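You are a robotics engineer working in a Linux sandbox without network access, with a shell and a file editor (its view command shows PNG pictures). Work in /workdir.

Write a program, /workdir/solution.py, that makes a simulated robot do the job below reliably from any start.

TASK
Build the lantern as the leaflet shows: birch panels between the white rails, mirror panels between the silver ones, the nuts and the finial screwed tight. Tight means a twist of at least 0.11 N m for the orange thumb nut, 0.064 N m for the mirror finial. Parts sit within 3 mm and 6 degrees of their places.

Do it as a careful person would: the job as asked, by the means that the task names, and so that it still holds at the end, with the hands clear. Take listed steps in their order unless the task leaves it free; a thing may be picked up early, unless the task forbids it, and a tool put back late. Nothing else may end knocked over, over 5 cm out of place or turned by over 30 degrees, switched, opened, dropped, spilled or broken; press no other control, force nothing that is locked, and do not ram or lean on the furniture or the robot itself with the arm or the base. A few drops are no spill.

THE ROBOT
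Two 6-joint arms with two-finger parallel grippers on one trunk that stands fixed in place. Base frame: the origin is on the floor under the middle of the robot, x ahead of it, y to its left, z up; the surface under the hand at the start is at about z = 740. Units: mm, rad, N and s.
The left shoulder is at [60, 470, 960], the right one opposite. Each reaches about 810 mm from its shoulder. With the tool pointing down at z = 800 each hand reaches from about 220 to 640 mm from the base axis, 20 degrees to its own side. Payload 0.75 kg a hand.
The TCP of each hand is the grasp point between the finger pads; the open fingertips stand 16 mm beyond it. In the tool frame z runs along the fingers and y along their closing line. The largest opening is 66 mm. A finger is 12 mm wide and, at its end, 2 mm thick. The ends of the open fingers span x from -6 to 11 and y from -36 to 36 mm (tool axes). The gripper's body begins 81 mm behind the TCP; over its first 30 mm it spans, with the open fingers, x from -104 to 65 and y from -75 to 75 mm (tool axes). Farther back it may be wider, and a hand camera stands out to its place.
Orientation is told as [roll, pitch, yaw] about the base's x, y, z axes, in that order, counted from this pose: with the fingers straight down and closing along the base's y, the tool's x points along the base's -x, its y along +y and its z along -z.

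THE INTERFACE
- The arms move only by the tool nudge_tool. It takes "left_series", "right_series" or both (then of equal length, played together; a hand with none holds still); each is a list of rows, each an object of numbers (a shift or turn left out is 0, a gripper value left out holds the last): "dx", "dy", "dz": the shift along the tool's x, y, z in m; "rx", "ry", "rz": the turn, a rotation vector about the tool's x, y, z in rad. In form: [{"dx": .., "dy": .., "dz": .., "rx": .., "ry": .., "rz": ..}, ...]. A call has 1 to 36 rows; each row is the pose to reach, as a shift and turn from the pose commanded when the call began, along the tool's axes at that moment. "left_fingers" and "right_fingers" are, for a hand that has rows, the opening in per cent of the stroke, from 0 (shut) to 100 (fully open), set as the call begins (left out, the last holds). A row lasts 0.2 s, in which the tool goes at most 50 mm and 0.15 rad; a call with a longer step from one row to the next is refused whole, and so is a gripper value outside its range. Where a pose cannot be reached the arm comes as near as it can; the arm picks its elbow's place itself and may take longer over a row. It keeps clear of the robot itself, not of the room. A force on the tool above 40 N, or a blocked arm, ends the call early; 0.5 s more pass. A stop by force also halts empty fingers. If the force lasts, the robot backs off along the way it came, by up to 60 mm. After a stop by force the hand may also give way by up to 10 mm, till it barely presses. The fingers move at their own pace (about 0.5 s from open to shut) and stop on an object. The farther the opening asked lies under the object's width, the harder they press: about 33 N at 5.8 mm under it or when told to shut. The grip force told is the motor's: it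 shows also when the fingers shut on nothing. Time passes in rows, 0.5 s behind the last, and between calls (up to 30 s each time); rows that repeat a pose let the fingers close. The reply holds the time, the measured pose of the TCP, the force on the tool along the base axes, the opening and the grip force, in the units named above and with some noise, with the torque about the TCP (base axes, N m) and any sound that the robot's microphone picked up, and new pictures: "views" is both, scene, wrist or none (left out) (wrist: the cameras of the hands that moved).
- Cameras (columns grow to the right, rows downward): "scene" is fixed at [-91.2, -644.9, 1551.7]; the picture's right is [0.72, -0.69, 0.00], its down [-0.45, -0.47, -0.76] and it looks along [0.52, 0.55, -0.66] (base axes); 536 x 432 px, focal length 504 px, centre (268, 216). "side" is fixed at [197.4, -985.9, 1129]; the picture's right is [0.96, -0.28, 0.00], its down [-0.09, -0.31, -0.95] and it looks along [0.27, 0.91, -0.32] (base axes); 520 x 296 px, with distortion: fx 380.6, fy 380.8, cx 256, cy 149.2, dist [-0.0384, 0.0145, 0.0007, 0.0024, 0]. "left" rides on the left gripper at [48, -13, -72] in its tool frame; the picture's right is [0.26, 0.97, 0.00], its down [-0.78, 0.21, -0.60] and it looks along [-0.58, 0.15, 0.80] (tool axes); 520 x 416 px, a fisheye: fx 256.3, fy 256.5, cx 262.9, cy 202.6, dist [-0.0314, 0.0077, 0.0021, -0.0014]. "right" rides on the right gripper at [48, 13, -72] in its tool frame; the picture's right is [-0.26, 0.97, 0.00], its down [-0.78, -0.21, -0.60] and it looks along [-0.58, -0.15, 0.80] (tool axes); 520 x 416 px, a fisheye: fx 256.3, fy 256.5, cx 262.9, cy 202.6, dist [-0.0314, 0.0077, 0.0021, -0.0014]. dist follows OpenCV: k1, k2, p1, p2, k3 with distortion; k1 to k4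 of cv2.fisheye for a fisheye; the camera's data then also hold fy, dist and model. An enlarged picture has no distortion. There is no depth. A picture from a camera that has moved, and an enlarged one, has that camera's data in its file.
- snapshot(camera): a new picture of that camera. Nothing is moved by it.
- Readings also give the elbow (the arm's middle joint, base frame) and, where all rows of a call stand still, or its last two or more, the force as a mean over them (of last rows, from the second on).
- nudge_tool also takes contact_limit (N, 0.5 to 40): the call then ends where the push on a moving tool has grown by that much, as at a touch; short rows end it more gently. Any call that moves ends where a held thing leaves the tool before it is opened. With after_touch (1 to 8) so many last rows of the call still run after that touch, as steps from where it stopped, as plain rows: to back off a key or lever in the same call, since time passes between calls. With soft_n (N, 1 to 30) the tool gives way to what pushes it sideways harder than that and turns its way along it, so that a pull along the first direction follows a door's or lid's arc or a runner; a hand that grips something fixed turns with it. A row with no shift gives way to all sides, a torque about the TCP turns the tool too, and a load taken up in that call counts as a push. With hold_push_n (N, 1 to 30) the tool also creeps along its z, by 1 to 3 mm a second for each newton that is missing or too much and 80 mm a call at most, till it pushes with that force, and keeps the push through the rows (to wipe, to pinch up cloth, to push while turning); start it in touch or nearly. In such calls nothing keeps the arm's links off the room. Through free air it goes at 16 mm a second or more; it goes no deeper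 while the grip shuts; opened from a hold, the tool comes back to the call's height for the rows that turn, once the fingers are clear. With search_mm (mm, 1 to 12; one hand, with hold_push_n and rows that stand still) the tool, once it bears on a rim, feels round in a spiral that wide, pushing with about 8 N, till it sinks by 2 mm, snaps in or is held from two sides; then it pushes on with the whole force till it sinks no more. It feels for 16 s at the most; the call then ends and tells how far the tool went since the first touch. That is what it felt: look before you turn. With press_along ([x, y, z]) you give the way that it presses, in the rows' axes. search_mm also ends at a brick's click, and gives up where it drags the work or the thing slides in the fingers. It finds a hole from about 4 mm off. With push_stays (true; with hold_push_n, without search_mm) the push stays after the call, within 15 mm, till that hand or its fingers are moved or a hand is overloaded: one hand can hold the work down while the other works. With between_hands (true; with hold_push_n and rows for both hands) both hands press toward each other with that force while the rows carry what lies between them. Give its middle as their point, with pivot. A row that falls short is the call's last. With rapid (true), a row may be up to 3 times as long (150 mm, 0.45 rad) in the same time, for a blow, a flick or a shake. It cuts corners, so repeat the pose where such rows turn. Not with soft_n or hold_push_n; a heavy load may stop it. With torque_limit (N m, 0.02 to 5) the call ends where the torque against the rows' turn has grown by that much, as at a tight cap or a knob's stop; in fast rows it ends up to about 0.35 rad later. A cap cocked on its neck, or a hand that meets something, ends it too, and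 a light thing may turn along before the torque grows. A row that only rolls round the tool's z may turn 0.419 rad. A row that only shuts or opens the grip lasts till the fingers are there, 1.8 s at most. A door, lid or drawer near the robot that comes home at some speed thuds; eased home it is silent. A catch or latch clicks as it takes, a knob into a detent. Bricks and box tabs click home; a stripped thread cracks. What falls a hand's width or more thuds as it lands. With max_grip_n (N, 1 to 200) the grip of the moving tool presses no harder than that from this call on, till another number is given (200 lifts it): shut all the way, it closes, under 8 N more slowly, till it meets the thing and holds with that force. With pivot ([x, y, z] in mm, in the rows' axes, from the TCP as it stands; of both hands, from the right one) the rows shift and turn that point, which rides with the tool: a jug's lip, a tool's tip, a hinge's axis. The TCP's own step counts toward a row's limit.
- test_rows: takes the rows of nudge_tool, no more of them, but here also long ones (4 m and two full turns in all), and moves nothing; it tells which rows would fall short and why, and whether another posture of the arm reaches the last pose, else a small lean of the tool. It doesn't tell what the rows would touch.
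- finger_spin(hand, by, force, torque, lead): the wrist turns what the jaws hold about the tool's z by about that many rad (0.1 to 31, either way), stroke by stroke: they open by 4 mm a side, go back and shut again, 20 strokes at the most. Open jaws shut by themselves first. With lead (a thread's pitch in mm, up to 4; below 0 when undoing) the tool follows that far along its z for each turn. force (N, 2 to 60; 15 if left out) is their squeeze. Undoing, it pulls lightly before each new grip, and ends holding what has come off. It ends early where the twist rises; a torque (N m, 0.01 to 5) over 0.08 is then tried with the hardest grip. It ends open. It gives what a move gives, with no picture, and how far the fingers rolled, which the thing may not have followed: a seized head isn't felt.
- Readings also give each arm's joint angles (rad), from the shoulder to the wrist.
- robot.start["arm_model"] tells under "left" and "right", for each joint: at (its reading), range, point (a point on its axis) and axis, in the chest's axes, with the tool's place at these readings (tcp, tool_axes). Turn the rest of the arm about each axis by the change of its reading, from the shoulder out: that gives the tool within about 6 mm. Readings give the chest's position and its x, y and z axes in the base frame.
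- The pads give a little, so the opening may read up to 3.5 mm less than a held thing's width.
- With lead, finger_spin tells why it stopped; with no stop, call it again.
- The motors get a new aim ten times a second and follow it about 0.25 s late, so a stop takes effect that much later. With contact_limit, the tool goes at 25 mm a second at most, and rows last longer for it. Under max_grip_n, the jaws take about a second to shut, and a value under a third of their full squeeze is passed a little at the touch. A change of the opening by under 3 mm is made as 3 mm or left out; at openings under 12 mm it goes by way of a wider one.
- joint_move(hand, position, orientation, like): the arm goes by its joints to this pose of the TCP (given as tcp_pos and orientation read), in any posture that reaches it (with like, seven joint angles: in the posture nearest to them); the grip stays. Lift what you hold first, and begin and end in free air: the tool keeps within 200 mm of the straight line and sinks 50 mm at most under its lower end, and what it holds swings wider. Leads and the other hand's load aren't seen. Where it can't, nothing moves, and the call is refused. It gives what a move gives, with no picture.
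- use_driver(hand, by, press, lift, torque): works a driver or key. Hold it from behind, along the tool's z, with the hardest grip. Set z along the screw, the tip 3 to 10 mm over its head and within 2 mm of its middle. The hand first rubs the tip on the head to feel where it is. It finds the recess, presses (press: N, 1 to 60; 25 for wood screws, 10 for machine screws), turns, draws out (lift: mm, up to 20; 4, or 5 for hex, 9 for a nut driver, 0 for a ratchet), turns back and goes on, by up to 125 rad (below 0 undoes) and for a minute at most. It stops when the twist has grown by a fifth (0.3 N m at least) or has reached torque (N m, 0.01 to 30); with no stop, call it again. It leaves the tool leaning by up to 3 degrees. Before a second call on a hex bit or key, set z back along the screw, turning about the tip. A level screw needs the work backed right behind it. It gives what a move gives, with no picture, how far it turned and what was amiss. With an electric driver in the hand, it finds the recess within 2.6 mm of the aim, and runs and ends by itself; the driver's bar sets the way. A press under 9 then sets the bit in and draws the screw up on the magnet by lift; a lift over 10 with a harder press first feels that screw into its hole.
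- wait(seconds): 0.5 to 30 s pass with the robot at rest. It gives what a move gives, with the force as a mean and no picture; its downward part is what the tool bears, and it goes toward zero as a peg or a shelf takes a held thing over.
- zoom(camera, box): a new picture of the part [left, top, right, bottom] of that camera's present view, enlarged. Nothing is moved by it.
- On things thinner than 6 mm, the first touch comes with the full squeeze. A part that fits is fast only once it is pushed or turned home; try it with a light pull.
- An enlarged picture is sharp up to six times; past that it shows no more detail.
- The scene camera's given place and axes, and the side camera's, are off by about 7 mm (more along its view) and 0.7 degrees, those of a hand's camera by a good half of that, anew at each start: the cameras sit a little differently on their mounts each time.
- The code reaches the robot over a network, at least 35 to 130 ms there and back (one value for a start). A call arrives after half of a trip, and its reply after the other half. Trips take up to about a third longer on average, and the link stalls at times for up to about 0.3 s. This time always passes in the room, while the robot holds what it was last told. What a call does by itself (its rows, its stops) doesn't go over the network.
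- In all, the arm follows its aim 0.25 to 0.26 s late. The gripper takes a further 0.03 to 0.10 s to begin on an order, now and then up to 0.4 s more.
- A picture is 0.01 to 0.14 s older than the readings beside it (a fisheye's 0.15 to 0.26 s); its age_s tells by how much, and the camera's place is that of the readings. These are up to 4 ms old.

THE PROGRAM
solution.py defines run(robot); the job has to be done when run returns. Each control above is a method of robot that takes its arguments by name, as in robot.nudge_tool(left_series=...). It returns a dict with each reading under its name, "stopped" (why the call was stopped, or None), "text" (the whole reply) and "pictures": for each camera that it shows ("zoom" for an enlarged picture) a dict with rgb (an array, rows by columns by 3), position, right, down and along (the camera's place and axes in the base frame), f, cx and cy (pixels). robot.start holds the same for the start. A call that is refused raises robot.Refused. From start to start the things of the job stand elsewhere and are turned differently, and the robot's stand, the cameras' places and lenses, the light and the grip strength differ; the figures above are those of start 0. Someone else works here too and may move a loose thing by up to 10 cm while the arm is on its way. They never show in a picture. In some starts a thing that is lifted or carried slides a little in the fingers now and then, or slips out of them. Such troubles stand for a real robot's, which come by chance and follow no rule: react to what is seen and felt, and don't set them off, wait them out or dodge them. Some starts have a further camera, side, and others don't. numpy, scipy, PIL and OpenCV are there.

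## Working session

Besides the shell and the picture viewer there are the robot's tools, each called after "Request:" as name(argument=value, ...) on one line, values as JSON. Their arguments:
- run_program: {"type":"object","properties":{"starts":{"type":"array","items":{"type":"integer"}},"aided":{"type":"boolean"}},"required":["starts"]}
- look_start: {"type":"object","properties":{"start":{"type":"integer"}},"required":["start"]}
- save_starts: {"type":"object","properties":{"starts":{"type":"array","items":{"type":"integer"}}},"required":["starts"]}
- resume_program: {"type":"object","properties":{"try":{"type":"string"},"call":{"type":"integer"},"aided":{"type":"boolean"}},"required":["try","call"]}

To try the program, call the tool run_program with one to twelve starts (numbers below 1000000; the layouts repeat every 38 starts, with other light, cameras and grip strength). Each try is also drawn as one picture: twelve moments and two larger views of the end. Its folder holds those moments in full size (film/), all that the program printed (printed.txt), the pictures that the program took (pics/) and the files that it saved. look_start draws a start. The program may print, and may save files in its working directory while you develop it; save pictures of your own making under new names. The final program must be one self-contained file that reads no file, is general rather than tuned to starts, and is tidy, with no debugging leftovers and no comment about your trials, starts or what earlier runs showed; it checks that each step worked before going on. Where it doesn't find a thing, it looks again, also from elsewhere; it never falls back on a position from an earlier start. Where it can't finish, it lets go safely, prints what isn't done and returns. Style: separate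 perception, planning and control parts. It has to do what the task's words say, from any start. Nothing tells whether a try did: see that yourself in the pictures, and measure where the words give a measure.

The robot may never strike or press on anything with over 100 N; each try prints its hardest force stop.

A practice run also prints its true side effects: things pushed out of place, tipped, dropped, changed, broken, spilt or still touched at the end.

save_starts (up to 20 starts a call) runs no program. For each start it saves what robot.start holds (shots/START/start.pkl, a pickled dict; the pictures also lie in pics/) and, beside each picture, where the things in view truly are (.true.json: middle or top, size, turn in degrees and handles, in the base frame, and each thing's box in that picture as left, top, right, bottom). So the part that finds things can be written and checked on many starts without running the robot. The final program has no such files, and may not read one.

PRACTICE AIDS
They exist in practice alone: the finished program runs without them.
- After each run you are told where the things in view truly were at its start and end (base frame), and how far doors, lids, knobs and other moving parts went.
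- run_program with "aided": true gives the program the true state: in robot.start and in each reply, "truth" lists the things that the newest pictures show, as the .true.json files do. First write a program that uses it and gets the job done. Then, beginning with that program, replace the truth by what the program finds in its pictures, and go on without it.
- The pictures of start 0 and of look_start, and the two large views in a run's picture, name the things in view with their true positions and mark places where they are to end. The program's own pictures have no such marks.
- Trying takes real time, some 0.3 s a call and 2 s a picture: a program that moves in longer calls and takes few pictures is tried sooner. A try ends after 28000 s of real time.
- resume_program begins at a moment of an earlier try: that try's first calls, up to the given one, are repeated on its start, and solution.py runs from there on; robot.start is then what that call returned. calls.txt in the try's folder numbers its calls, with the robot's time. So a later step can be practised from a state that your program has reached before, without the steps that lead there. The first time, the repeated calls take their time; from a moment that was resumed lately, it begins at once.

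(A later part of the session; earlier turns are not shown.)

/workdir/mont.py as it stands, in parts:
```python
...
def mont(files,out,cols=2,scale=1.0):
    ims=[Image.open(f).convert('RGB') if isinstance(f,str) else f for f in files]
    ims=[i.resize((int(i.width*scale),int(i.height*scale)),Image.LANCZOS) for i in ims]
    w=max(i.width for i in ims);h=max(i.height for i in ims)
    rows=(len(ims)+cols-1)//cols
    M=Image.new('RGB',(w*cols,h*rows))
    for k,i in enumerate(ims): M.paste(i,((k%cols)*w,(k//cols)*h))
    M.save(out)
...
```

View /workdir/runs/027_start28/film.png

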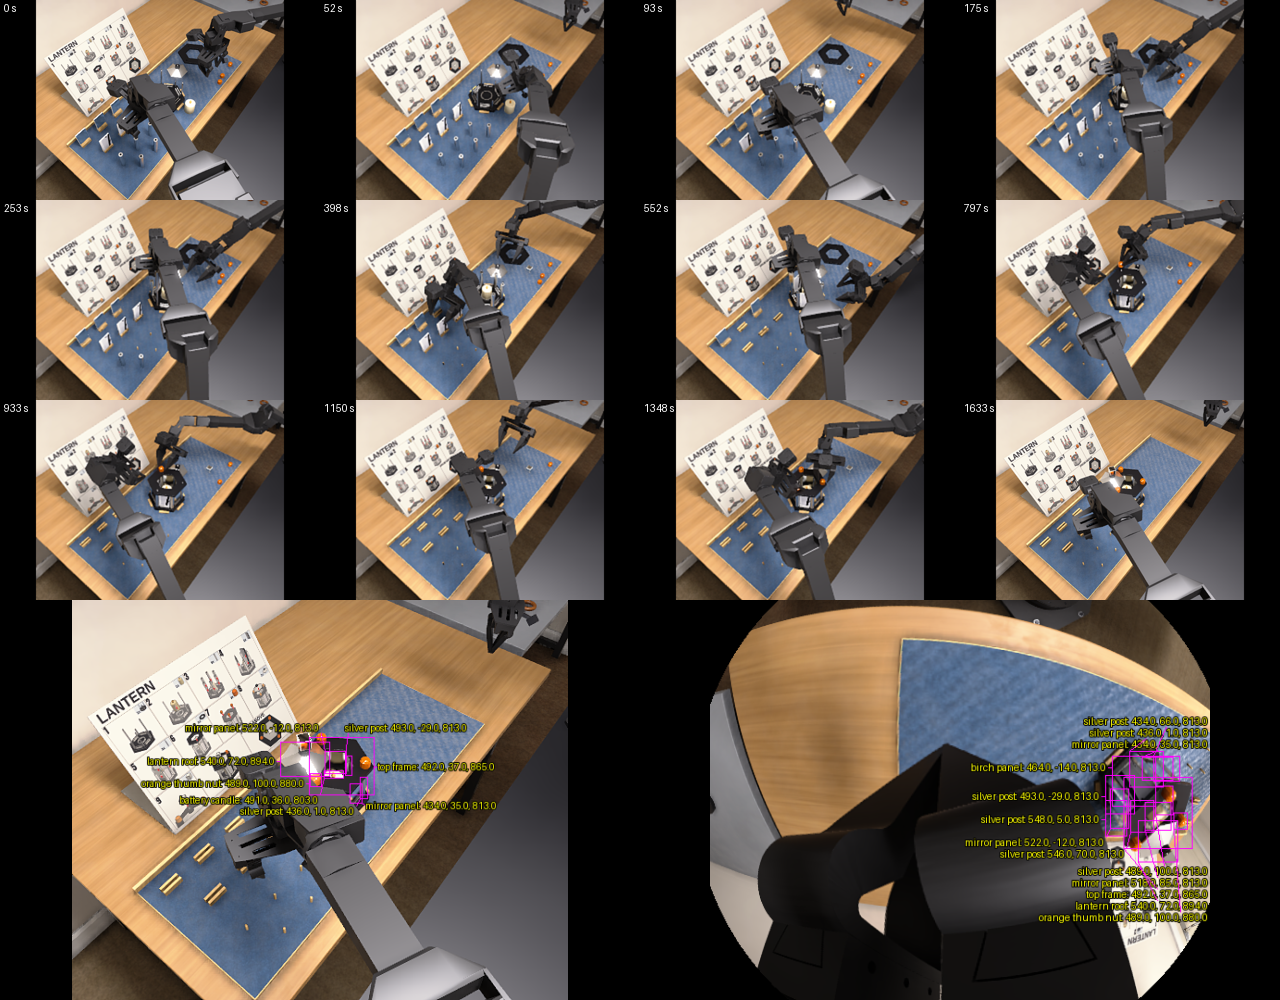

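```bash
cd /workdir; cmp solution.py final_v7.py && echo same; wc solution.py; ls runs | tail -15; ls runs/027_start29; ls runs/027_start29/film; ls runs/027_start29/pics | tail -5
```

```text
same
  2835  16728 136885 solution.py
025_start208
026_start170
026_start195
026_start208
027_start246
027_start28
027_start29
027_start30
027_start31
027_start32
027_start33
027_start34
027_start35
027_start36
027_start37
calls.txt
film
film.png
pics
printed.txt
solution.py
00_0s.png
01_54s.png
02_95s.png
03_176s.png
04_272s.png
05_379s.png
06_580s.png
07_754s.png
08_930s.png
09_1149s.png
10_1342s.png
11_1580s.png
977_zoom.png
988_zoom.json
988_zoom.png
989_zoom.json
989_zoom.png
```

```bash
cd /workdir; for s in 28 29 30 31 32 33 34 35 36 37; do echo "== $s"; cat runs/027_start$s/printed.txt; done
```

```text
== 28
Setback: the finial slipped out of the fingers.
Setback: no way to bring the finial to its place.
Setback: no way to bring the finial to its place.
Setback: no way to bring the finial to its place.
Setback: no way to bring the finial to its place.
Setback: no way to bring the finial to its place.
Setback: no way to bring the finial to its place.
Setback: no way to bring the finial to its place.
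Setback: no way to bring the finial to its place.
Not finished: no way to bring the finial to its place. Not in place: 1 x finial.
== 29
The lantern is built.
== 30
The lantern is built.
== 31
Setback: the nut isn't where it was.
The lantern is built.
== 32
The lantern is built.
== 33
The lantern is built.
== 34
Setback: the post doesn't go down to its seat.
The lantern is built.
== 35
The lantern is built.
== 36
Setback: the nut isn't where it was.
The lantern is built.
== 37
Setback: the fingers missed the frame.
The lantern is built.
```

```bash
cd /workdir; cat mont.py; python3 mont.py /tmp/end_a.png 3 1 $(for s in 29 30 31 32 33 34 35 36 37; do ls runs/027_start$s/film/11_*; done); python3 -c "
from PIL import Image
print(Image.open('runs/027_start29/film.png').size)"
```

```text
import sys
from PIL import Image
def mont(files,out,cols=2,scale=1.0):
    ims=[Image.open(f).convert('RGB') if isinstance(f,str) else f for f in files]
    ims=[i.resize((int(i.width*scale),int(i.height*scale)),Image.LANCZOS) for i in ims]
    w=max(i.width for i in ims);h=max(i.height for i in ims)
    rows=(len(ims)+cols-1)//cols
    M=Image.new('RGB',(w*cols,h*rows))
    for k,i in enumerate(ims): M.paste(i,((k%cols)*w,(k//cols)*h))
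    M.save(out)
if __name__=='__main__':
    mont(sys.argv[4:],sys.argv[1],int(sys.argv[2]),float(sys.argv[3]))
(1280, 1000)
```

View /workdir/runs/027_start29/film.png

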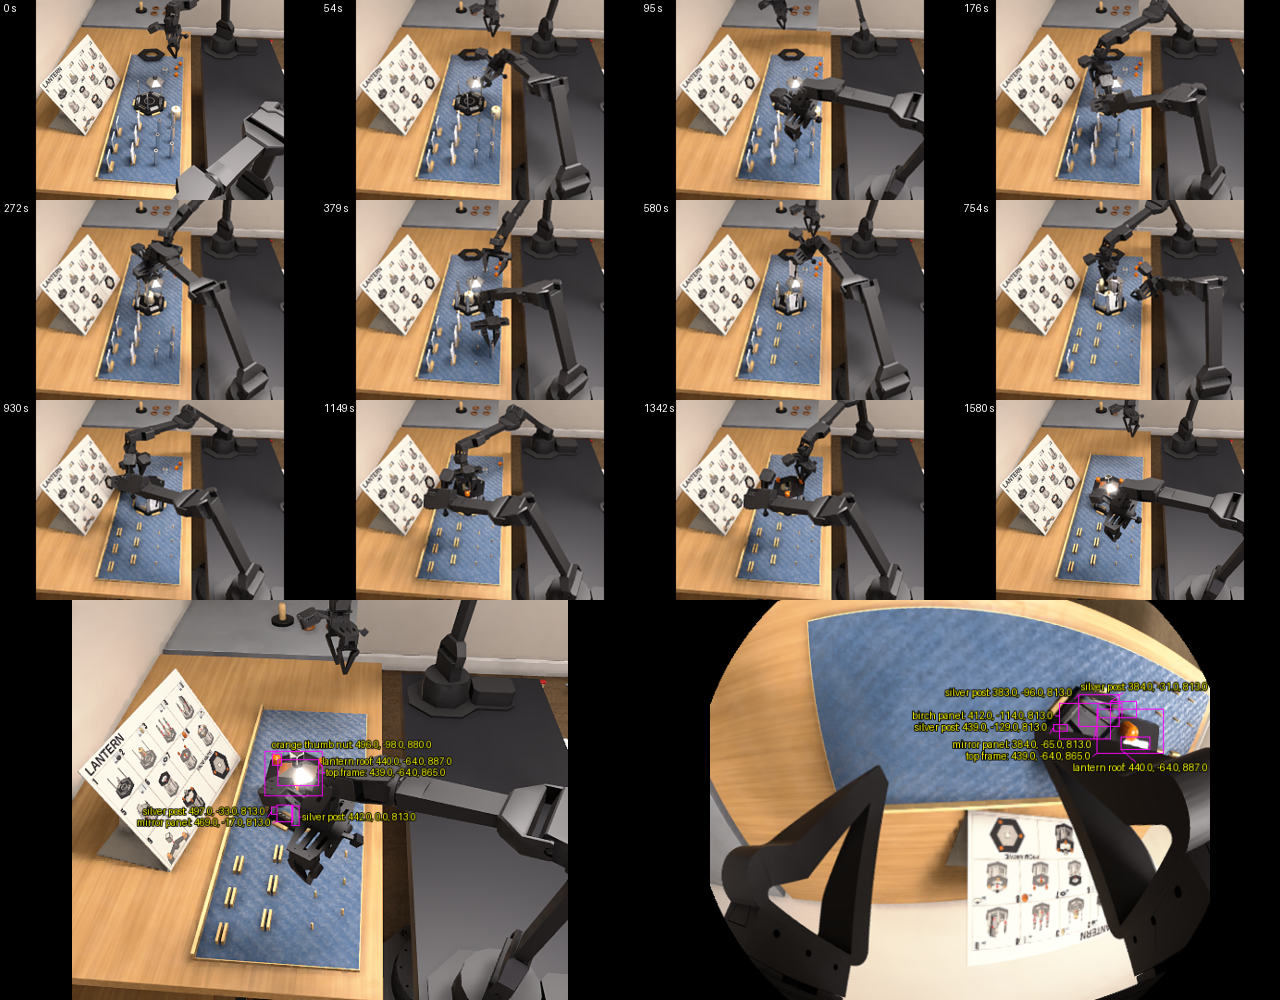

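```bash
cd /workdir; for s in 29 30 31 32 33 34 35 36 37; do echo "== $s"; ls runs/027_start$s/pics | grep png | sort -t_ -k1,1n | tail -6 | tr '\n' ' '; echo; tail -12 runs/027_start$s/calls.txt | cut -c1-200; done 2>&1 | head -80
```

```text
== 29
988_zoom.png 989_zoom.png 1001_zoom.png 1002_zoom.png 1060_zoom.png 1061_zoom.png 
989 1561.8 s nudge_tool
990 1565.0 s nudge_tool
991 1568.3 s nudge_tool
992 1569.2 s nudge_tool
993 1570.2 s nudge_tool
994 1571.0 s nudge_tool
995 1572.8 s nudge_tool
996 1573.8 s nudge_tool
997 1573.9 s zoom
998 1574.1 s zoom
999 1576.7 s nudge_tool
1000 1580.4 s nudge_tool
== 30
945_zoom.png 946_zoom.png 953_zoom.png 954_zoom.png 1012_zoom.png 1013_zoom.png 
940 1668.1 s nudge_tool
941 1672.8 s nudge_tool
942 1676.0 s nudge_tool
943 1676.8 s nudge_tool
944 1678.2 s nudge_tool
945 1678.9 s nudge_tool
946 1680.7 s nudge_tool
947 1682.1 s nudge_tool
948 1682.1 s zoom
949 1682.3 s zoom
950 1685.9 s nudge_tool
951 1688.7 s nudge_tool
== 31
939_zoom.png 940_zoom.png 949_zoom.png 950_zoom.png 1007_zoom.png 1008_zoom.png 
935 1677.4 s nudge_tool
936 1682.2 s nudge_tool
937 1685.5 s nudge_tool
938 1686.3 s nudge_tool
939 1687.3 s nudge_tool
940 1688.1 s nudge_tool
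941 1689.9 s nudge_tool
942 1691.7 s nudge_tool
943 1691.8 s zoom
944 1692.0 s zoom
945 1695.5 s nudge_tool
946 1698.0 s nudge_tool
== 32
895_zoom.png 896_zoom.png 907_zoom.png 908_zoom.png 966_zoom.png 967_zoom.png 
896 1542.3 s nudge_tool
897 1547.1 s nudge_tool
898 1550.3 s nudge_tool
899 1551.1 s nudge_tool
900 1552.1 s nudge_tool
901 1552.8 s nudge_tool
902 1554.6 s nudge_tool
903 1555.6 s nudge_tool
904 1555.7 s zoom
905 1555.9 s zoom
906 1559.4 s nudge_tool
907 1562.0 s nudge_tool
== 33
882_zoom.png 883_zoom.png 894_zoom.png 895_zoom.png 953_zoom.png 954_zoom.png 
884 1532.7 s nudge_tool
885 1537.4 s nudge_tool
886 1540.6 s nudge_tool
887 1541.4 s nudge_tool
888 1542.3 s nudge_tool
889 1543.1 s nudge_tool
890 1544.9 s nudge_tool
891 1545.8 s nudge_tool
892 1545.9 s zoom
893 1546.0 s zoom
894 1549.7 s nudge_tool
895 1552.3 s nudge_tool
== 34
1047_zoom.png 1048_zoom.png 1055_zoom.png 1056_zoom.png 1113_zoom.png 1114_zoom.png 
1042 1829.3 s nudge_tool
1043 1834.1 s nudge_tool
1044 1837.5 s nudge_tool
1045 1838.3 s nudge_tool
1046 1839.3 s nudge_tool
1047 1840.1 s nudge_tool
1048 1841.9 s nudge_tool
1049 1842.9 s nudge_tool
```

View /tmp/end_a.png

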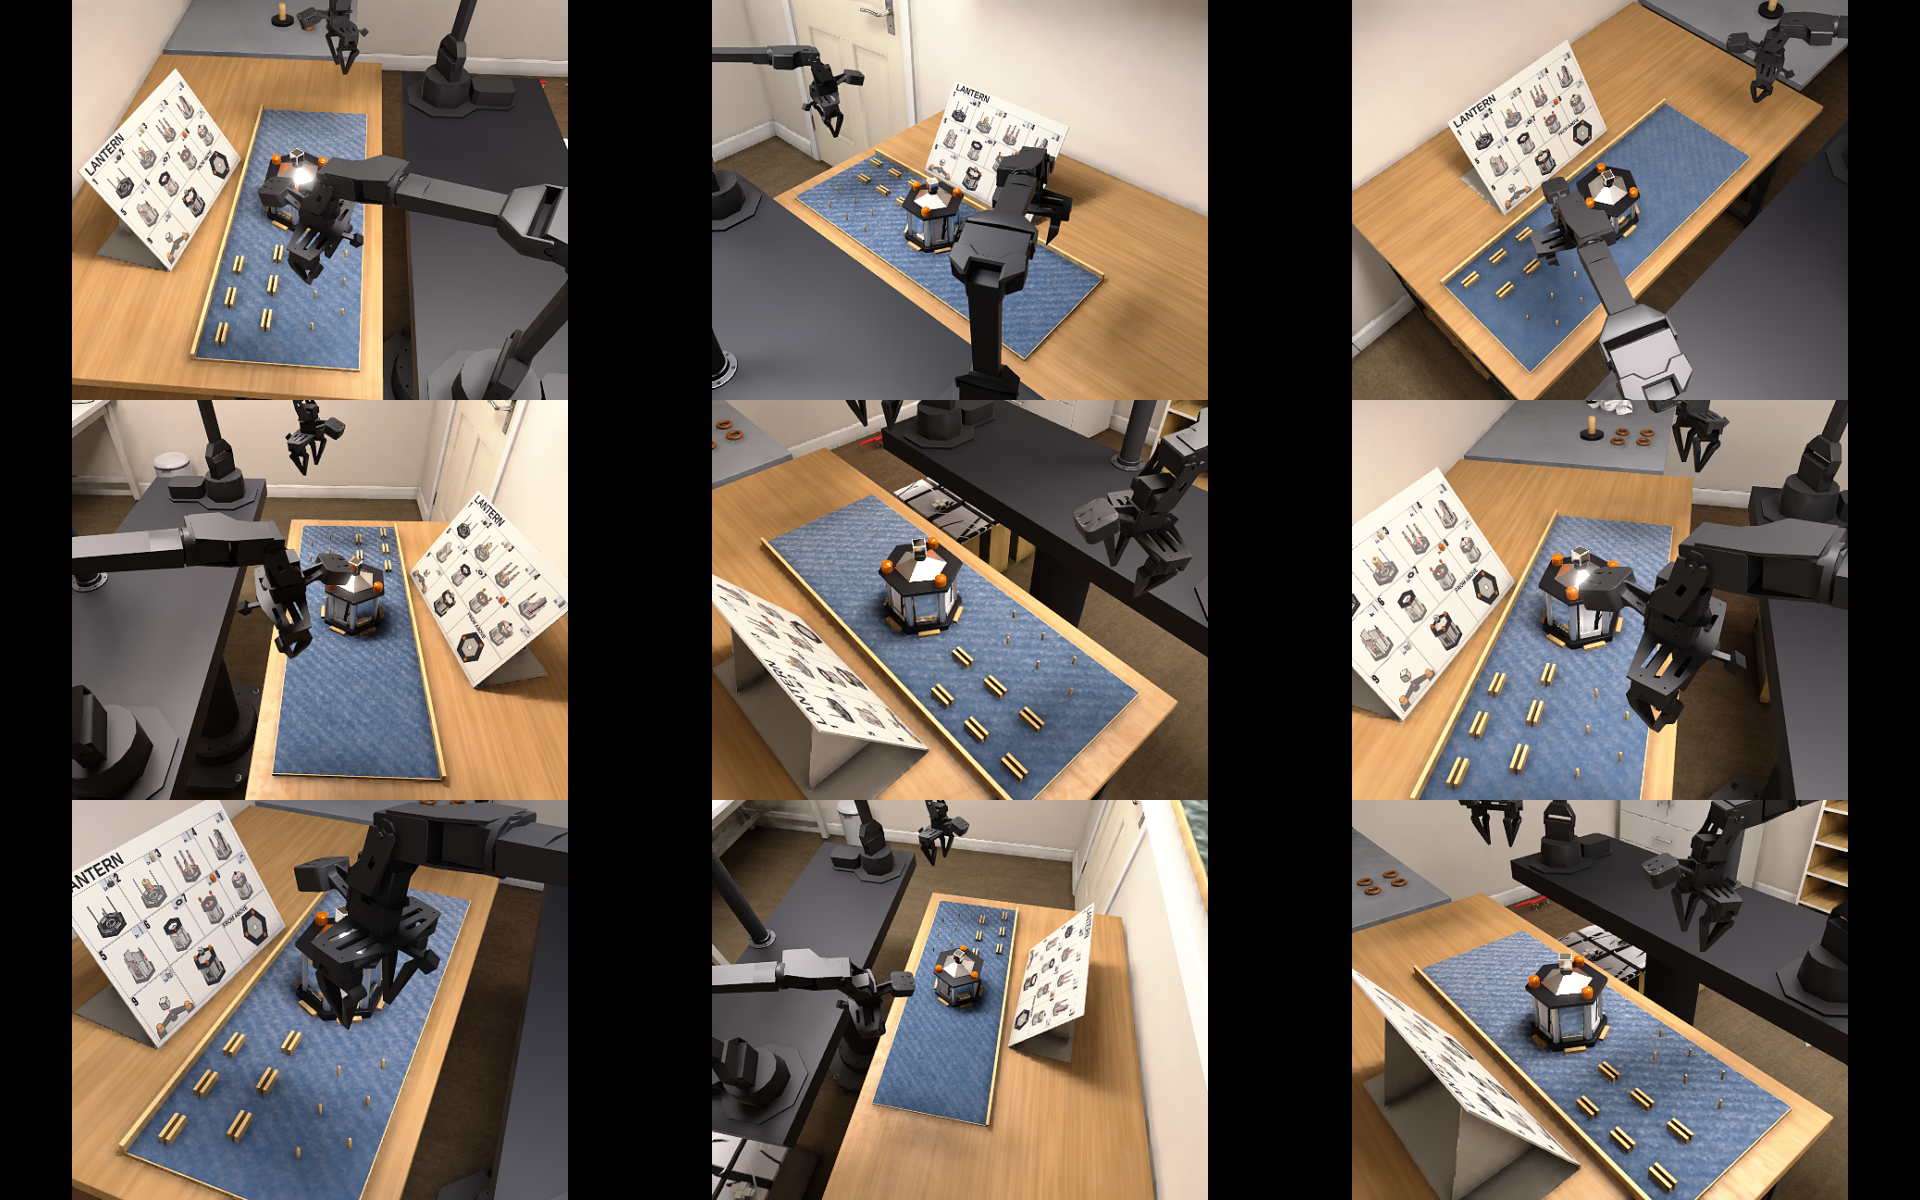

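```bash
cd /workdir; f=""; for s in 29 30 31 32 33 34 35 36 37; do for p in $(ls runs/027_start$s/pics | grep png | sort -t_ -k1,1n | tail -2); do f="$f runs/027_start$s/pics/$p"; done; done; python3 - $f <<'E'
import sys
from PIL import Image, ImageDraw
from mont import mont
ims=[]
for f in sys.argv[1:]:
    i=Image.open(f).convert('RGB'); print(f,i.size)
    i.thumbnail((330,330)); ImageDraw.Draw(i).text((3,3),f.split('/')[1],fill=(255,255,0)); ims.append(i)
mont(ims,'/tmp/end_b.png',6,1.0)
E
```

```text
runs/027_start29/pics/1060_zoom.png (520, 520)
runs/027_start29/pics/1061_zoom.png (520, 520)
runs/027_start30/pics/1012_zoom.png (520, 520)
runs/027_start30/pics/1013_zoom.png (520, 520)
runs/027_start31/pics/1007_zoom.png (520, 520)
runs/027_start31/pics/1008_zoom.png (520, 520)
runs/027_start32/pics/966_zoom.png (520, 520)
runs/027_start32/pics/967_zoom.png (520, 520)
runs/027_start33/pics/953_zoom.png (520, 520)
runs/027_start33/pics/954_zoom.png (520, 520)
runs/027_start34/pics/1113_zoom.png (520, 520)
runs/027_start34/pics/1114_zoom.png (520, 520)
runs/027_start35/pics/1042_zoom.png (520, 520)
runs/027_start35/pics/1043_zoom.png (520, 520)
runs/027_start36/pics/984_zoom.png (520, 520)
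runs/027_start36/pics/985_zoom.png (520, 520)
runs/027_start37/pics/1008_zoom.png (520, 520)
runs/027_start37/pics/1009_zoom.png (520, 520)
```

View /tmp/end_b.png

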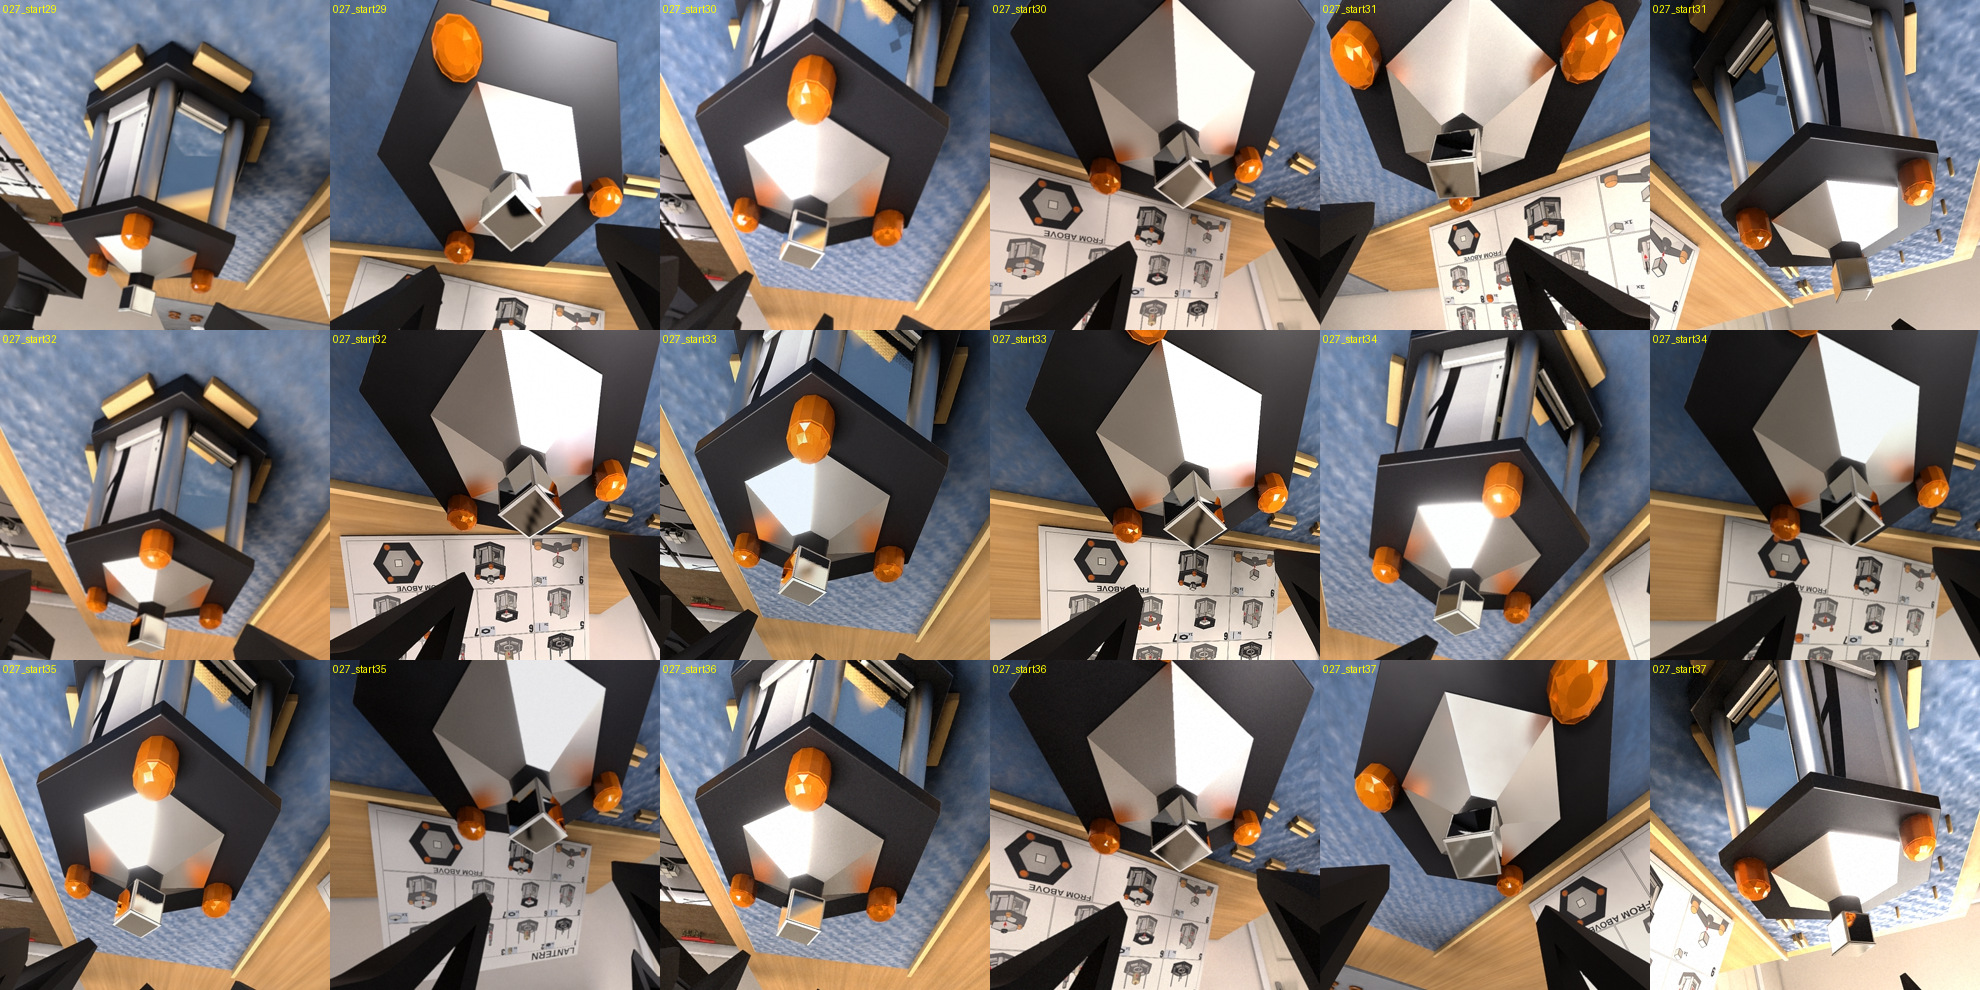

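```bash
cd /workdir; tail -90 runs/027_start28/calls.txt | cut -c1-200 | tr '\n' ';'; echo; ls runs/027_start28/pics | grep png | sort -t_ -k1,1n | tail -70 | tr '\n' ' '; wc -l src/*.py
```

```text
924 1456.3 s zoom;925 1456.5 s zoom;926 1457.7 s nudge_tool;927 1458.5 s nudge_tool;928 1459.3 s nudge_tool;929 1460.0 s nudge_tool;930 1460.8 s nudge_tool;931 1461.6 s nudge_tool;932 1462.5 s nudge_tool;933 1463.2 s nudge_tool;934 1464.0 s nudge_tool;935 1465.6 s nudge_tool;936 1467.2 s nudge_tool;937 1467.2 s zoom;938 1467.4 s zoom;939 1468.8 s nudge_tool;940 1469.6 s nudge_tool;941 1471.2 s nudge_tool;942 1472.7 s nudge_tool;943 1472.8 s zoom;944 1473.0 s zoom;945 1474.1 s nudge_tool;946 1474.9 s nudge_tool;947 1475.7 s nudge_tool;948 1476.5 s nudge_tool;949 1477.2 s nudge_tool;950 1478.0 s nudge_tool;951 1478.8 s nudge_tool;952 1479.6 s nudge_tool;953 1481.2 s nudge_tool;954 1482.7 s nudge_tool;955 1482.8 s zoom;956 1483.0 s zoom;957 1484.4 s nudge_tool;958 1485.2 s nudge_tool;959 1486.0 s nudge_tool;960 1486.7 s nudge_tool;961 1488.5 s nudge_tool;962 1489.4 s nudge_tool;963 1490.1 s nudge_tool;964 1490.9 s nudge_tool;965 1491.7 s nudge_tool;966 1494.5 s nudge_tool;967 1495.3 s joint_move;968 1498.5 s nudge_tool;969 1498.6 s snapshot;970 1500.3 s nudge_tool;971 1500.3 s snapshot;972 1502.0 s nudge_tool;973 1502.1 s snapshot;974 1503.8 s nudge_tool;975 1503.9 s snapshot;976 1527.5 s nudge_tool;977 1527.6 s snapshot;978 1529.7 s nudge_tool;979 1529.7 s snapshot;980 1531.6 s nudge_tool;981 1531.7 s snapshot;982 1534.3 s nudge_tool;983 1534.3 s snapshot;984 1565.1 s nudge_tool;985 1565.9 s nudge_tool;986 1566.7 s nudge_tool;987 1567.5 s nudge_tool;988 1575.0 s nudge_tool;989 1575.8 s nudge_tool;990 1576.5 s nudge_tool;991 1577.3 s nudge_tool;992 1584.8 s nudge_tool;993 1585.5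 s nudge_tool;994 1586.3 s nudge_tool;995 1587.1 s nudge_tool;996 1594.2 s nudge_tool;997 1595.0 s nudge_tool;998 1595.8 s nudge_tool;999 1596.6 s nudge_tool;1000 1603.5 s nudge_tool;1001 1604.2 s nudge_tool;1002 1605.0 s nudge_tool;1003 1605.8 s nudge_tool;1004 1612.8 s nudge_tool;1005 1613.6 s nudge_tool;1006 1614.4 s nudge_tool;1007 1615.2 s nudge_tool;1008 1621.2 s nudge_tool;1009 1621.9 s nudge_tool;1010 1622.7 s nudge_tool;1011 1623.5 s nudge_tool;1012 1630.0 s nudge_tool;1013 1632.6 s nudge_tool;
514_zoom.png 527_zoom.png 528_zoom.png 539_zoom.png 540_zoom.png 549_zoom.png 550_zoom.png 556_zoom.png 557_zoom.png 565_zoom.png 566_zoom.png 581_zoom.png 582_zoom.png 585_zoom.png 598_zoom.png 599_zoom.png 610_zoom.png 611_zoom.png 614_zoom.png 627_zoom.png 628_zoom.png 704_zoom.png 705_zoom.png 708_zoom.png 720_zoom.png 721_zoom.png 729_zoom.png 730_zoom.png 734_zoom.png 746_zoom.png 747_zoom.png 820_zoom.png 821_zoom.png 824_zoom.png 840_zoom.png 841_zoom.png 897_zoom.png 898_zoom.png 901_zoom.png 912_zoom.png 913_zoom.png 925_zoom.png 926_zoom.png 929_zoom.png 941_zoom.png 942_zoom.png 949_zoom.png 950_zoom.png 953_zoom.png 954_zoom.png 964_zoom.png 965_zoom.png 976_zoom.png 977_zoom.png 984_zoom.png 985_zoom.png 997_zoom.png 998_zoom.png 1003_zoom.png 1004_zoom.png 1015_zoom.png 1016_zoom.png 1030_left.png 1032_left.png 1034_left.png 1036_left.png 1038_left.png 1040_left.png 1042_left.png 1044_left.png    183 src/a_geometry.py
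   111 src/b_robot.py
    53 src/c_edges.py
   253 src/d_kit.py
   214 src/e_vision.py
   107 src/f_calibration.py
   403 src/g_finding.py
   251 src/h_world.py
   243 src/i_grasps.py
   177 src/k_control.py
   261 src/l_arm.py
   128 src/m_start.py
   123 src/n_look.py
   358 src/o_build.py
  2865 total
```

```bash
cd /workdir; cat src/o_build.py
```

```text
# ======================================================================
# The job: taking parts and putting them in their places
# ======================================================================

class Handler(Lookout):
    """Takes a part up and puts it down, checking each step."""

    HOVER, PROBE, CAUGHT, STUCK = 9., 5.5, 1.5, 18.
    LIGHT_GRIP = 8.
    # The steps of the pull that tries a thread, and how far the hand may rise with the lantern or a loose part on it.
    PULLS, GIVE, GIVE_LOOSE = (4.5, 2.5, 2.5), 6.8, 2.5
    # Where a part is tried on the mouth of its place: away from the arm's shoulder and across that.
    PECKS = ((0, 0), (0, 0), (-1.5, 0), (1.3, 0), (-0.7, 1.3), (-0.7, -1.3), (0.7, 1.3), (0.7, -1.3))

    def take(self, move):
        """Picks a part up. Returns the arm that holds it."""
        thing, take = move.thing, move.take
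        arm, way = self.arms[take.side], pickup(thing.kind, thing.pose).way
        tool = self.reach(arm, thing, take, min(way[-1][1], 50.))
        askew = (take.tool - take.pose @ take.grasp.tool)[:3, 2]
        squarely = np.linalg.norm(askew) < 2 * DEG
        arm.grip(FULL_GRIP if squarely else self.LIGHT_GRIP)
        note("gripped", arm.drive.opening, tw(inverse(tool) @ arm.tool), self.link.reply[arm.side + "_finger_force"])
        if not arm.feels(take.grasp.width) or arm.drive.opening > take.grasp.width + (3 if squarely else 6):
            arm.let_go(take.opening)
            raise Lost(thing, "the fingers missed the %s" % thing.kind.name)
        self.world.lift(thing)
        self.world.failed_stances.clear()
        arm.load = Load(thing, inverse(take.grasp.tool), take.grasp)
        if in_lantern(thing.pose):
            arm.drive.relax()
            arm.glide(shift(z=way[0][1]) @ arm.goal, speed=30.)
        elif not squarely:
            self.ease_out(arm, tool, askew)
        arm.glide(*(along(thing.pose, *step) @ tool for step in way), speed=45.)
        note("lifted", gap(arm.tool, arm.goal)[0], arm.drive.opening, self.link.reply[arm.side + "_finger_force"])
        if gap(arm.tool, arm.goal)[0] > self.STUCK:
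            raise Trouble("the %s doesn't come free" % thing.kind.name)
        return arm

    def reach(self, arm, thing, take, rise):
        """Measures a part from a height over it and sets the open fingers round it. Returns the tool's pose there."""
        thing.pose = take.pose
        self.world.failed_stances.append(take)
        self.go(arm, arm.readings(shift(z=rise) @ take.tool), [take.tool], opening=STROKE, exactly=True, rest=1)
        self.check_on(arm, thing)
        tool = thing.pose @ inverse(take.pose) @ take.tool
        if gap(tool, take.tool)[0] > 8 or gap(tool, take.tool)[1] > 25 * DEG:
            self.world.failed_stances.pop()
            raise Trouble("the %s has moved" % thing.kind.name)
        arm.drive.work_fingers(take.opening)
        arm.glide(shift(z=rise - 8) @ tool, shift(z=self.HOVER) @ tool, speed=45.)
        arm.aim(PAD, apply(tool, PAD), self.HOVER, min(1., (take.opening - take.grasp.width) / 14))
        arm.dip(PAD, apply(tool, PAD)[2])
        if thing.kind in PANELS and toppled(thing.pose):
            arm.dip(PAD, apply(tool, PAD)[2] - self.PROBE)
            arm.drive.relax()
        return tool

    def ease_out(self, arm, tool, askew):
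        """Draws a panel that is held askew out of its holder, and only then grips it hard.

        A hard grip, or a pull to the side that the hand leans to, would wedge it there.
        """
        aside = 4 * askew / np.linalg.norm(askew)
        arm.drive.relax()
        arm.glide(shift(*aside / 3) @ tool, shift(*aside[:2], HOLDER_TOP + 8) @ tool, speed=25.)
        note("eased", (arm.tool - tool)[:3, 3] @ aside / 4, (arm.tool - tool)[2, 3], self.link.reply[arm.side + "_force"], arm.drive.opening, self.link.reply[arm.side + "_finger_force"])
        arm.grip()

    def put(self, arm, places):
        """Puts what a hand holds at the first of some places that it can reach."""
        thing = arm.load.thing
        if thing.kind is FRAME and arm.tipping > 3 * DEG:
            self.level(arm)
        place, put = self.bring(arm, places)
        screw = self.engage(arm, place, put) if place.mouth else None
        if screw:
            self.tighten(arm, screw)
        else:
            self.lower(arm, place, put.pose)
        arm.drive.relax()
        thing.pose = screw.pose(screw.angle, 0) if screw else place.pose
        thing.placed = screw is not None
        self.world.things.append(thing)
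        arm.let_go(put.opening)
        arm.back_out(45.)
        arm.drive.work_fingers(STROKE)
        self.confirm(thing)

    def level(self, arm):
        """Presses a frame that has tipped in the fingers on the rods' tips, beside its holes, till it lies flat."""
        note("LEVEL", arm.tipping / DEG)
        arm.load = arm.load._replace(in_hand=inverse(arm.load.grasp.tool))
        place, put = plan_put(self.world, arm.side, arm.load, PERCHES)
        tools = [arm.holding(pose) for pose in way_in(place, put)]
        self.go(arm, arm.readings(tools[0]), tools)
        arm.glide(shift(z=-8) @ tools[-1], speed=25.)
        arm.back_out()

    def bring(self, arm, places):
        """Carries a held part to just short of a place, and measures it there. Returns the place and the stance."""
        for _ in range(3):
            place, put = plan_put(self.world, arm.side, arm.load, places)
            tools = [arm.holding(pose) for pose in way_in(place, put) + swept(put)]
            self.go(arm, arm.readings(tools[0]), tools, exactly=True)
            self.watch(arm, place, put.pose, tools)
            arm.glide(arm.holding(last_look(place, put)), speed=70., rest=1)
            self.check_load(arm, inverse(arm.load.grasp.tool))
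            if gap(arm.holding(put.pose), put.tool)[0] < 6:
                return place, put
            arm.back_out()
        raise Trouble("the %s doesn't keep still in the hand" % place.kind.name)

    def watch(self, arm, place, pose, tools):
        """Sets the other arm's camera where it sees a part meet its place, clear of some poses of the tool."""
        watcher, kind = arm.other, place.kind
        room = self.world.room(watcher.side, [Hand(arm.side, arm.readings(tool), STROKE, arm.load) for tool in tools])
        meeting = at_height(pose, (place.mouth or pose[2, 3]) + self.HOVER)
        points = apply(meeting, kind.skin[kind.skin[:, 2] < 12])
        tool = arm.holding(meeting)
        blockers = Solids.join([self.world.solids(), hand_solids(arm.side, arm.load.grasp.width).at(tool)])
        sight = points.mean(0) - (tool @ self.calibration.mount[arm.side])[:3, 3]
        sight /= np.linalg.norm(sight)
        options = watch_postures(room, points, blockers, sight)
        camera = watcher.tool @ self.calibration.mount[watcher.side]
        ray = apply(inverse(camera), points.mean(0))
        sees = ray[1] < 0.25 * ray[2] and np.hypot(*ray[:2]) < 0.6 * ray[2]
        merit = watch_merit(camera, points, blockers, sight) if sees else -np.inf
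        if room.clearance(watcher.tool, STROKE) < 15:
            merit = None
        note("watch", [round(option[0], 1) for option in options], merit)
        for other_merit, q in options:
            if merit is not None and merit > other_merit - 0.3:
                return
            if watcher.can_travel(q):
                return watcher.travel(q, opening=STROKE)
            note("watch blocked", other_merit)
        if merit is None:
            self.park(watcher)

    def engage(self, arm, place, put):
        """Brings a held part down till its place has caught it. On a thread it returns the screw."""
        hover, at_first = at_height(put.pose, place.mouth + self.HOVER + 1), arm.load.in_hand
        arm.glide(arm.holding(last_look(place, put)), arm.holding(hover), speed=45.)
        for offset in self.PECKS:
            depth = self.peck(arm, place, put.pose, offset)
            if not put.sweep and depth > self.CAUGHT:
                return None
            if put.sweep and -1.5 < depth < 3.5:
                screw = Screw(arm, put)
                screw.start()
                if self.thread_holds(arm, place):
                    return screw
                screw.undo()
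            arm.glide(shift(z=hover[2, 3] - arm.held[2, 3]) @ arm.tool, arm.holding(hover), speed=45., rest=1)
            self.check_load(arm, at_first)
            if gap(arm.held, hover)[1] > 1 * DEG or gap(arm.held, hover)[0] > 3:
                arm.glide(arm.holding(hover), speed=40.)
        arm.glide(*(arm.holding(pose) for pose in way_in(place, put)[-2::-1]), speed=45.)
        raise Trouble("the %s doesn't go into its place" % place.kind.name)

    def peck(self, arm, place, pose, offset):
        """Sets a held part on the mouth of its place with a light push. Returns how deep it has sunk in."""
        tip = arm.load.in_hand[:3, 3]
        aside = apply(turn_z(heading(pose[:3, 3] - self.calibration.shoulder(arm.side))), (*offset, 0))
        arm.aim(tip, np.r_[(pose[:3, 3] + aside)[:2], place.mouth + 1], self.HOVER, 0.5)
        arm.dip(tip, place.mouth - self.PROBE)
        bevel = 1.5 if place.kind in PANELS else 0.3
        if not place.kind.thread and -bevel < place.mouth - arm.held[2, 3] <= self.CAUGHT:
            arm.dip(tip, arm.held[2, 3] - 4)
        note("PECK", place.kind.name, offset, arm.held[:3, 3] - [*pose[:2, 3], place.mouth], tw(inverse(pose) @ arm.held)[3:])
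        return place.mouth - arm.held[2, 3] if np.linalg.norm((arm.held - pose)[:2, 3]) < 6 else -np.inf

    def thread_holds(self, arm, place):
        """Tries a thread with a growing pull: the hand is held back, or the loose part under it comes along."""
        before, give = arm.held[2, 3], self.GIVE_LOOSE if place.on else self.GIVE
        for pull in self.PULLS:
            arm.dip(arm.load.in_hand[:3, 3], arm.held[2, 3] + pull)
            rise = arm.held[2, 3] - before
            note("PULL", rise)
            if rise > give:
                break
        if rise > give and place.on:
            carrier, = self.world.placed(place.on)
            seen = self.check_place(carrier)
            rise -= 0. if seen is None else seen[2, 3] - carrier.pose[2, 3]
        return rise <= give

    def tighten(self, arm, screw):
        """Drives a caught screw home. Where the fingers come off, it makes sure of the part and goes on."""
        thing, arm.load = arm.load.thing, None
        for _ in range(3):
            try:
                return screw.drive_home()
            except Trouble:
                note("TROUBLE", sys.exc_info()[1])
                arm.let_go(screw.put.opening)
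                arm.back_out()
            screw.hold, screw.left = screw.grasp.tool, max(screw.left, 0)
            self.go(arm, arm.readings(screw.tool(30.)), exactly=True, rest=1)
            thing.pose = screw.pose(screw.angle, screw.left)
            if self.check_place(thing) is None:
                raise Lost(thing, "the %s has come off its thread" % thing.kind.name)
            arm.glide(screw.tool(screw.RAISE), speed=30.)
        print("A %s sits in its place, but could not be felt to be tight." % thing.kind.name)

    def lower(self, arm, place, pose):
        """Lowers a held part, stage by stage, to a pose. If that is on its seat, it is pressed on lightly."""
        end = min(arm.held[2, 3], pose[2, 3] - (3 if pose[2, 3] < place.pose[2, 3] + 1 else 0))
        for _ in range(2):
            height = np.inf
            while height > end and arm.held[2, 3] < height + 8:
                height = max(end, arm.held[2, 3] - 28 if arm.held[2, 3] > end + 34 else end)
                arm.glide(arm.holding(at_height(pose, height)), speed=35.)
                note("lower", height, arm.held[:3, 3] - pose[:3, 3], tw(inverse(pose) @ arm.held)[3:], self.link.reply[arm.side + "_force"])
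            off = (arm.held - pose)[:3, 3]
            if off[2] < (2.2 if place.mouth else 4.) and np.hypot(*off[:2]) < 4:
                return
            arm.drive.relax()
            self.check_load(arm, arm.load.in_hand)
            if place.kind is FRAME and arm.tipping > 5 * DEG:
                break
        raise Trouble("the %s doesn't go down to its seat" % place.kind.name)

    def confirm(self, thing):
        """Looks at a part that has been let go.

        If it is neither to be seen there nor anywhere round about, it is where the hand felt it to be.
        """
        seen = self.check_place(thing, 0.6 if thing.placed else 0.45)
        others = len(self.world.loose(thing.kind)) - 1
        if thing.placed:
            if seen is not None and seen[2, 3] > thing.pose[2, 3] + 3:
                print("The %s is tight, but seems to stand too high." % thing.kind.name)
        elif seen is not None:
            thing.pose = seen if in_lantern(seen) else thing.pose
        else:
            self.world.things.remove(thing)
            self.search(thing.pose[:3, 3], [self.SURE])
            if len(self.world.loose(thing.kind)) <= others:
                self.world.things.append(thing)


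class Builder(Handler):
    """Works through the leaflet."""

    TRIES = 9

    def __init__(self, robot):
        super().__init__(robot)
        self.todo = None

    def persist(self, step, tries, seat=None):
        """Repeats a step till it says that it is through, putting right what goes wrong in between."""
        trouble = None
        for _ in range(tries):
            try:
                if trouble:
                    self.recover(trouble, seat)
                trouble = None
                checkpoint(self, seat and seat.kind.name)
                if step():
                    return
            except Trouble as error:
                trouble = error
                print("Setback: %s." % trouble)
                note("TROUBLE", trouble)
        raise Hopeless(trouble or "too many tries")

    def recover(self, trouble, seat):
        """Takes the hands up and out of each other's way, and looks for a lost part: in its seat, then round about."""
        if isinstance(trouble, Lost) and trouble.thing in self.world.things:
            self.world.things.remove(trouble.thing)
        for arm in sorted(self.arms.values(), key=lambda arm: -arm.tool[2, 3]):
            arm.back_out()
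        if isinstance(trouble, Blocked):
            for arm in sorted(self.arms.values(), key=lambda arm: not arm.can_travel(self.parking(arm))):
                self.park(arm)
        if isinstance(trouble, Lost):
            near_seat = in_lantern(trouble.thing.pose) and not seat.kind.thread
            seen = self.check_place(Thing(seat.kind, seat.pose), 0.6) if near_seat else None
            if seen is None:
                self.search(trouble.thing.pose[:3, 3])
            else:
                self.world.things.append(Thing(seat.kind, seen))

    def prepare(self):
        self.wake()
        views = []
        for side in ("right", "left"):
            views += self.calibrate(self.arms[side], first=not views)
            self.park(self.arms[side])
        far = self.world.from_robot((1, 0.2, 0))
        self.todo = [seat for step in leaflet(white_sides(views))
                     for seat in sorted(step, key=lambda seat: -seat.pose[:3, 3] @ far)]
        self.world.slots = [seat for seat in self.todo if seat.kind in PANELS]
        self.survey(views[::4], fallen=False)
        return True

    def build(self):
        while self.todo:
            seat = self.located(self.todo[0])
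            self.persist(lambda: self.advance(seat), self.TRIES, seat)
            self.todo.pop(0)

    def located(self, seat):
        """A seat where the part that carries it has come to sit."""
        if seat.on is None:
            return seat
        carrier, = self.world.placed(seat.on)
        aside = apply(carrier.pose, (0, 0, seat.pose[2, 3] - carrier.pose[2, 3]))[:2]
        return seat._replace(pose=shift(*aside) @ seat.pose)

    def filled(self, seat):
        for thing in self.world.loose(seat.kind):
            thing.placed = not seat.kind.thread and sits_in(seat, thing.pose)
        return any(gap(thing.pose, seat.pose)[0] < 8 for thing in self.world.placed(seat.kind))

    def advance(self, seat):
        """Makes one move toward filling a seat. True if it is filled."""
        arm = next((arm for arm in self.arms.values() if arm.load), None)
        if arm:
            self.put(arm, [seat] + refuges(self.world, seat.kind))
        elif not self.filled(seat):
            if not self.world.loose(seat.kind):
                self.survey()
            if not self.world.loose(seat.kind):
                raise Hopeless("no %s is to be found" % seat.kind.name)
            move = plan_next(self.world, seat)
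            note("PLAN", seat.kind.name, move.take.side, move.cost, np.arccos(-move.put.tool[2, 2]) / DEG, move.place is seat, move.place.pose[:3, 3], move.put.sweep / DEG, move.put.lead / DEG, apply(move.put.grasp.tool, PAD)[2])
            self.put(self.take(move), [move.place])
        return self.filled(seat)

    def withdraw(self):
        """Sets down what a hand still holds, and takes both hands clear."""
        for arm in sorted(self.arms.values(), key=lambda arm: (not arm.load, -arm.tool[2, 3])):
            try:
                if arm.load:
                    self.put(arm, refuges(self.world, arm.load.thing.kind))
                self.go(arm, self.parking(arm))
            except Trouble as trouble:
                print("The %s hand stays where it is: %s." % (arm.side, trouble))


def run(robot):
    builder = Builder(robot)
    try:
        builder.persist(builder.prepare, 4)
        builder.build()
        print("The lantern is built.")
    except (Hopeless, Trouble) as reason:
        undone = Counter(KIT) - Counter(thing.kind for thing in builder.world.placed())
        print("Not finished: %s. Not in place: %s." % (reason, ", ".join("%d x %s" % (count, kind.name)
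                                                                         for kind, count in undone.items())))
    builder.withdraw()
```

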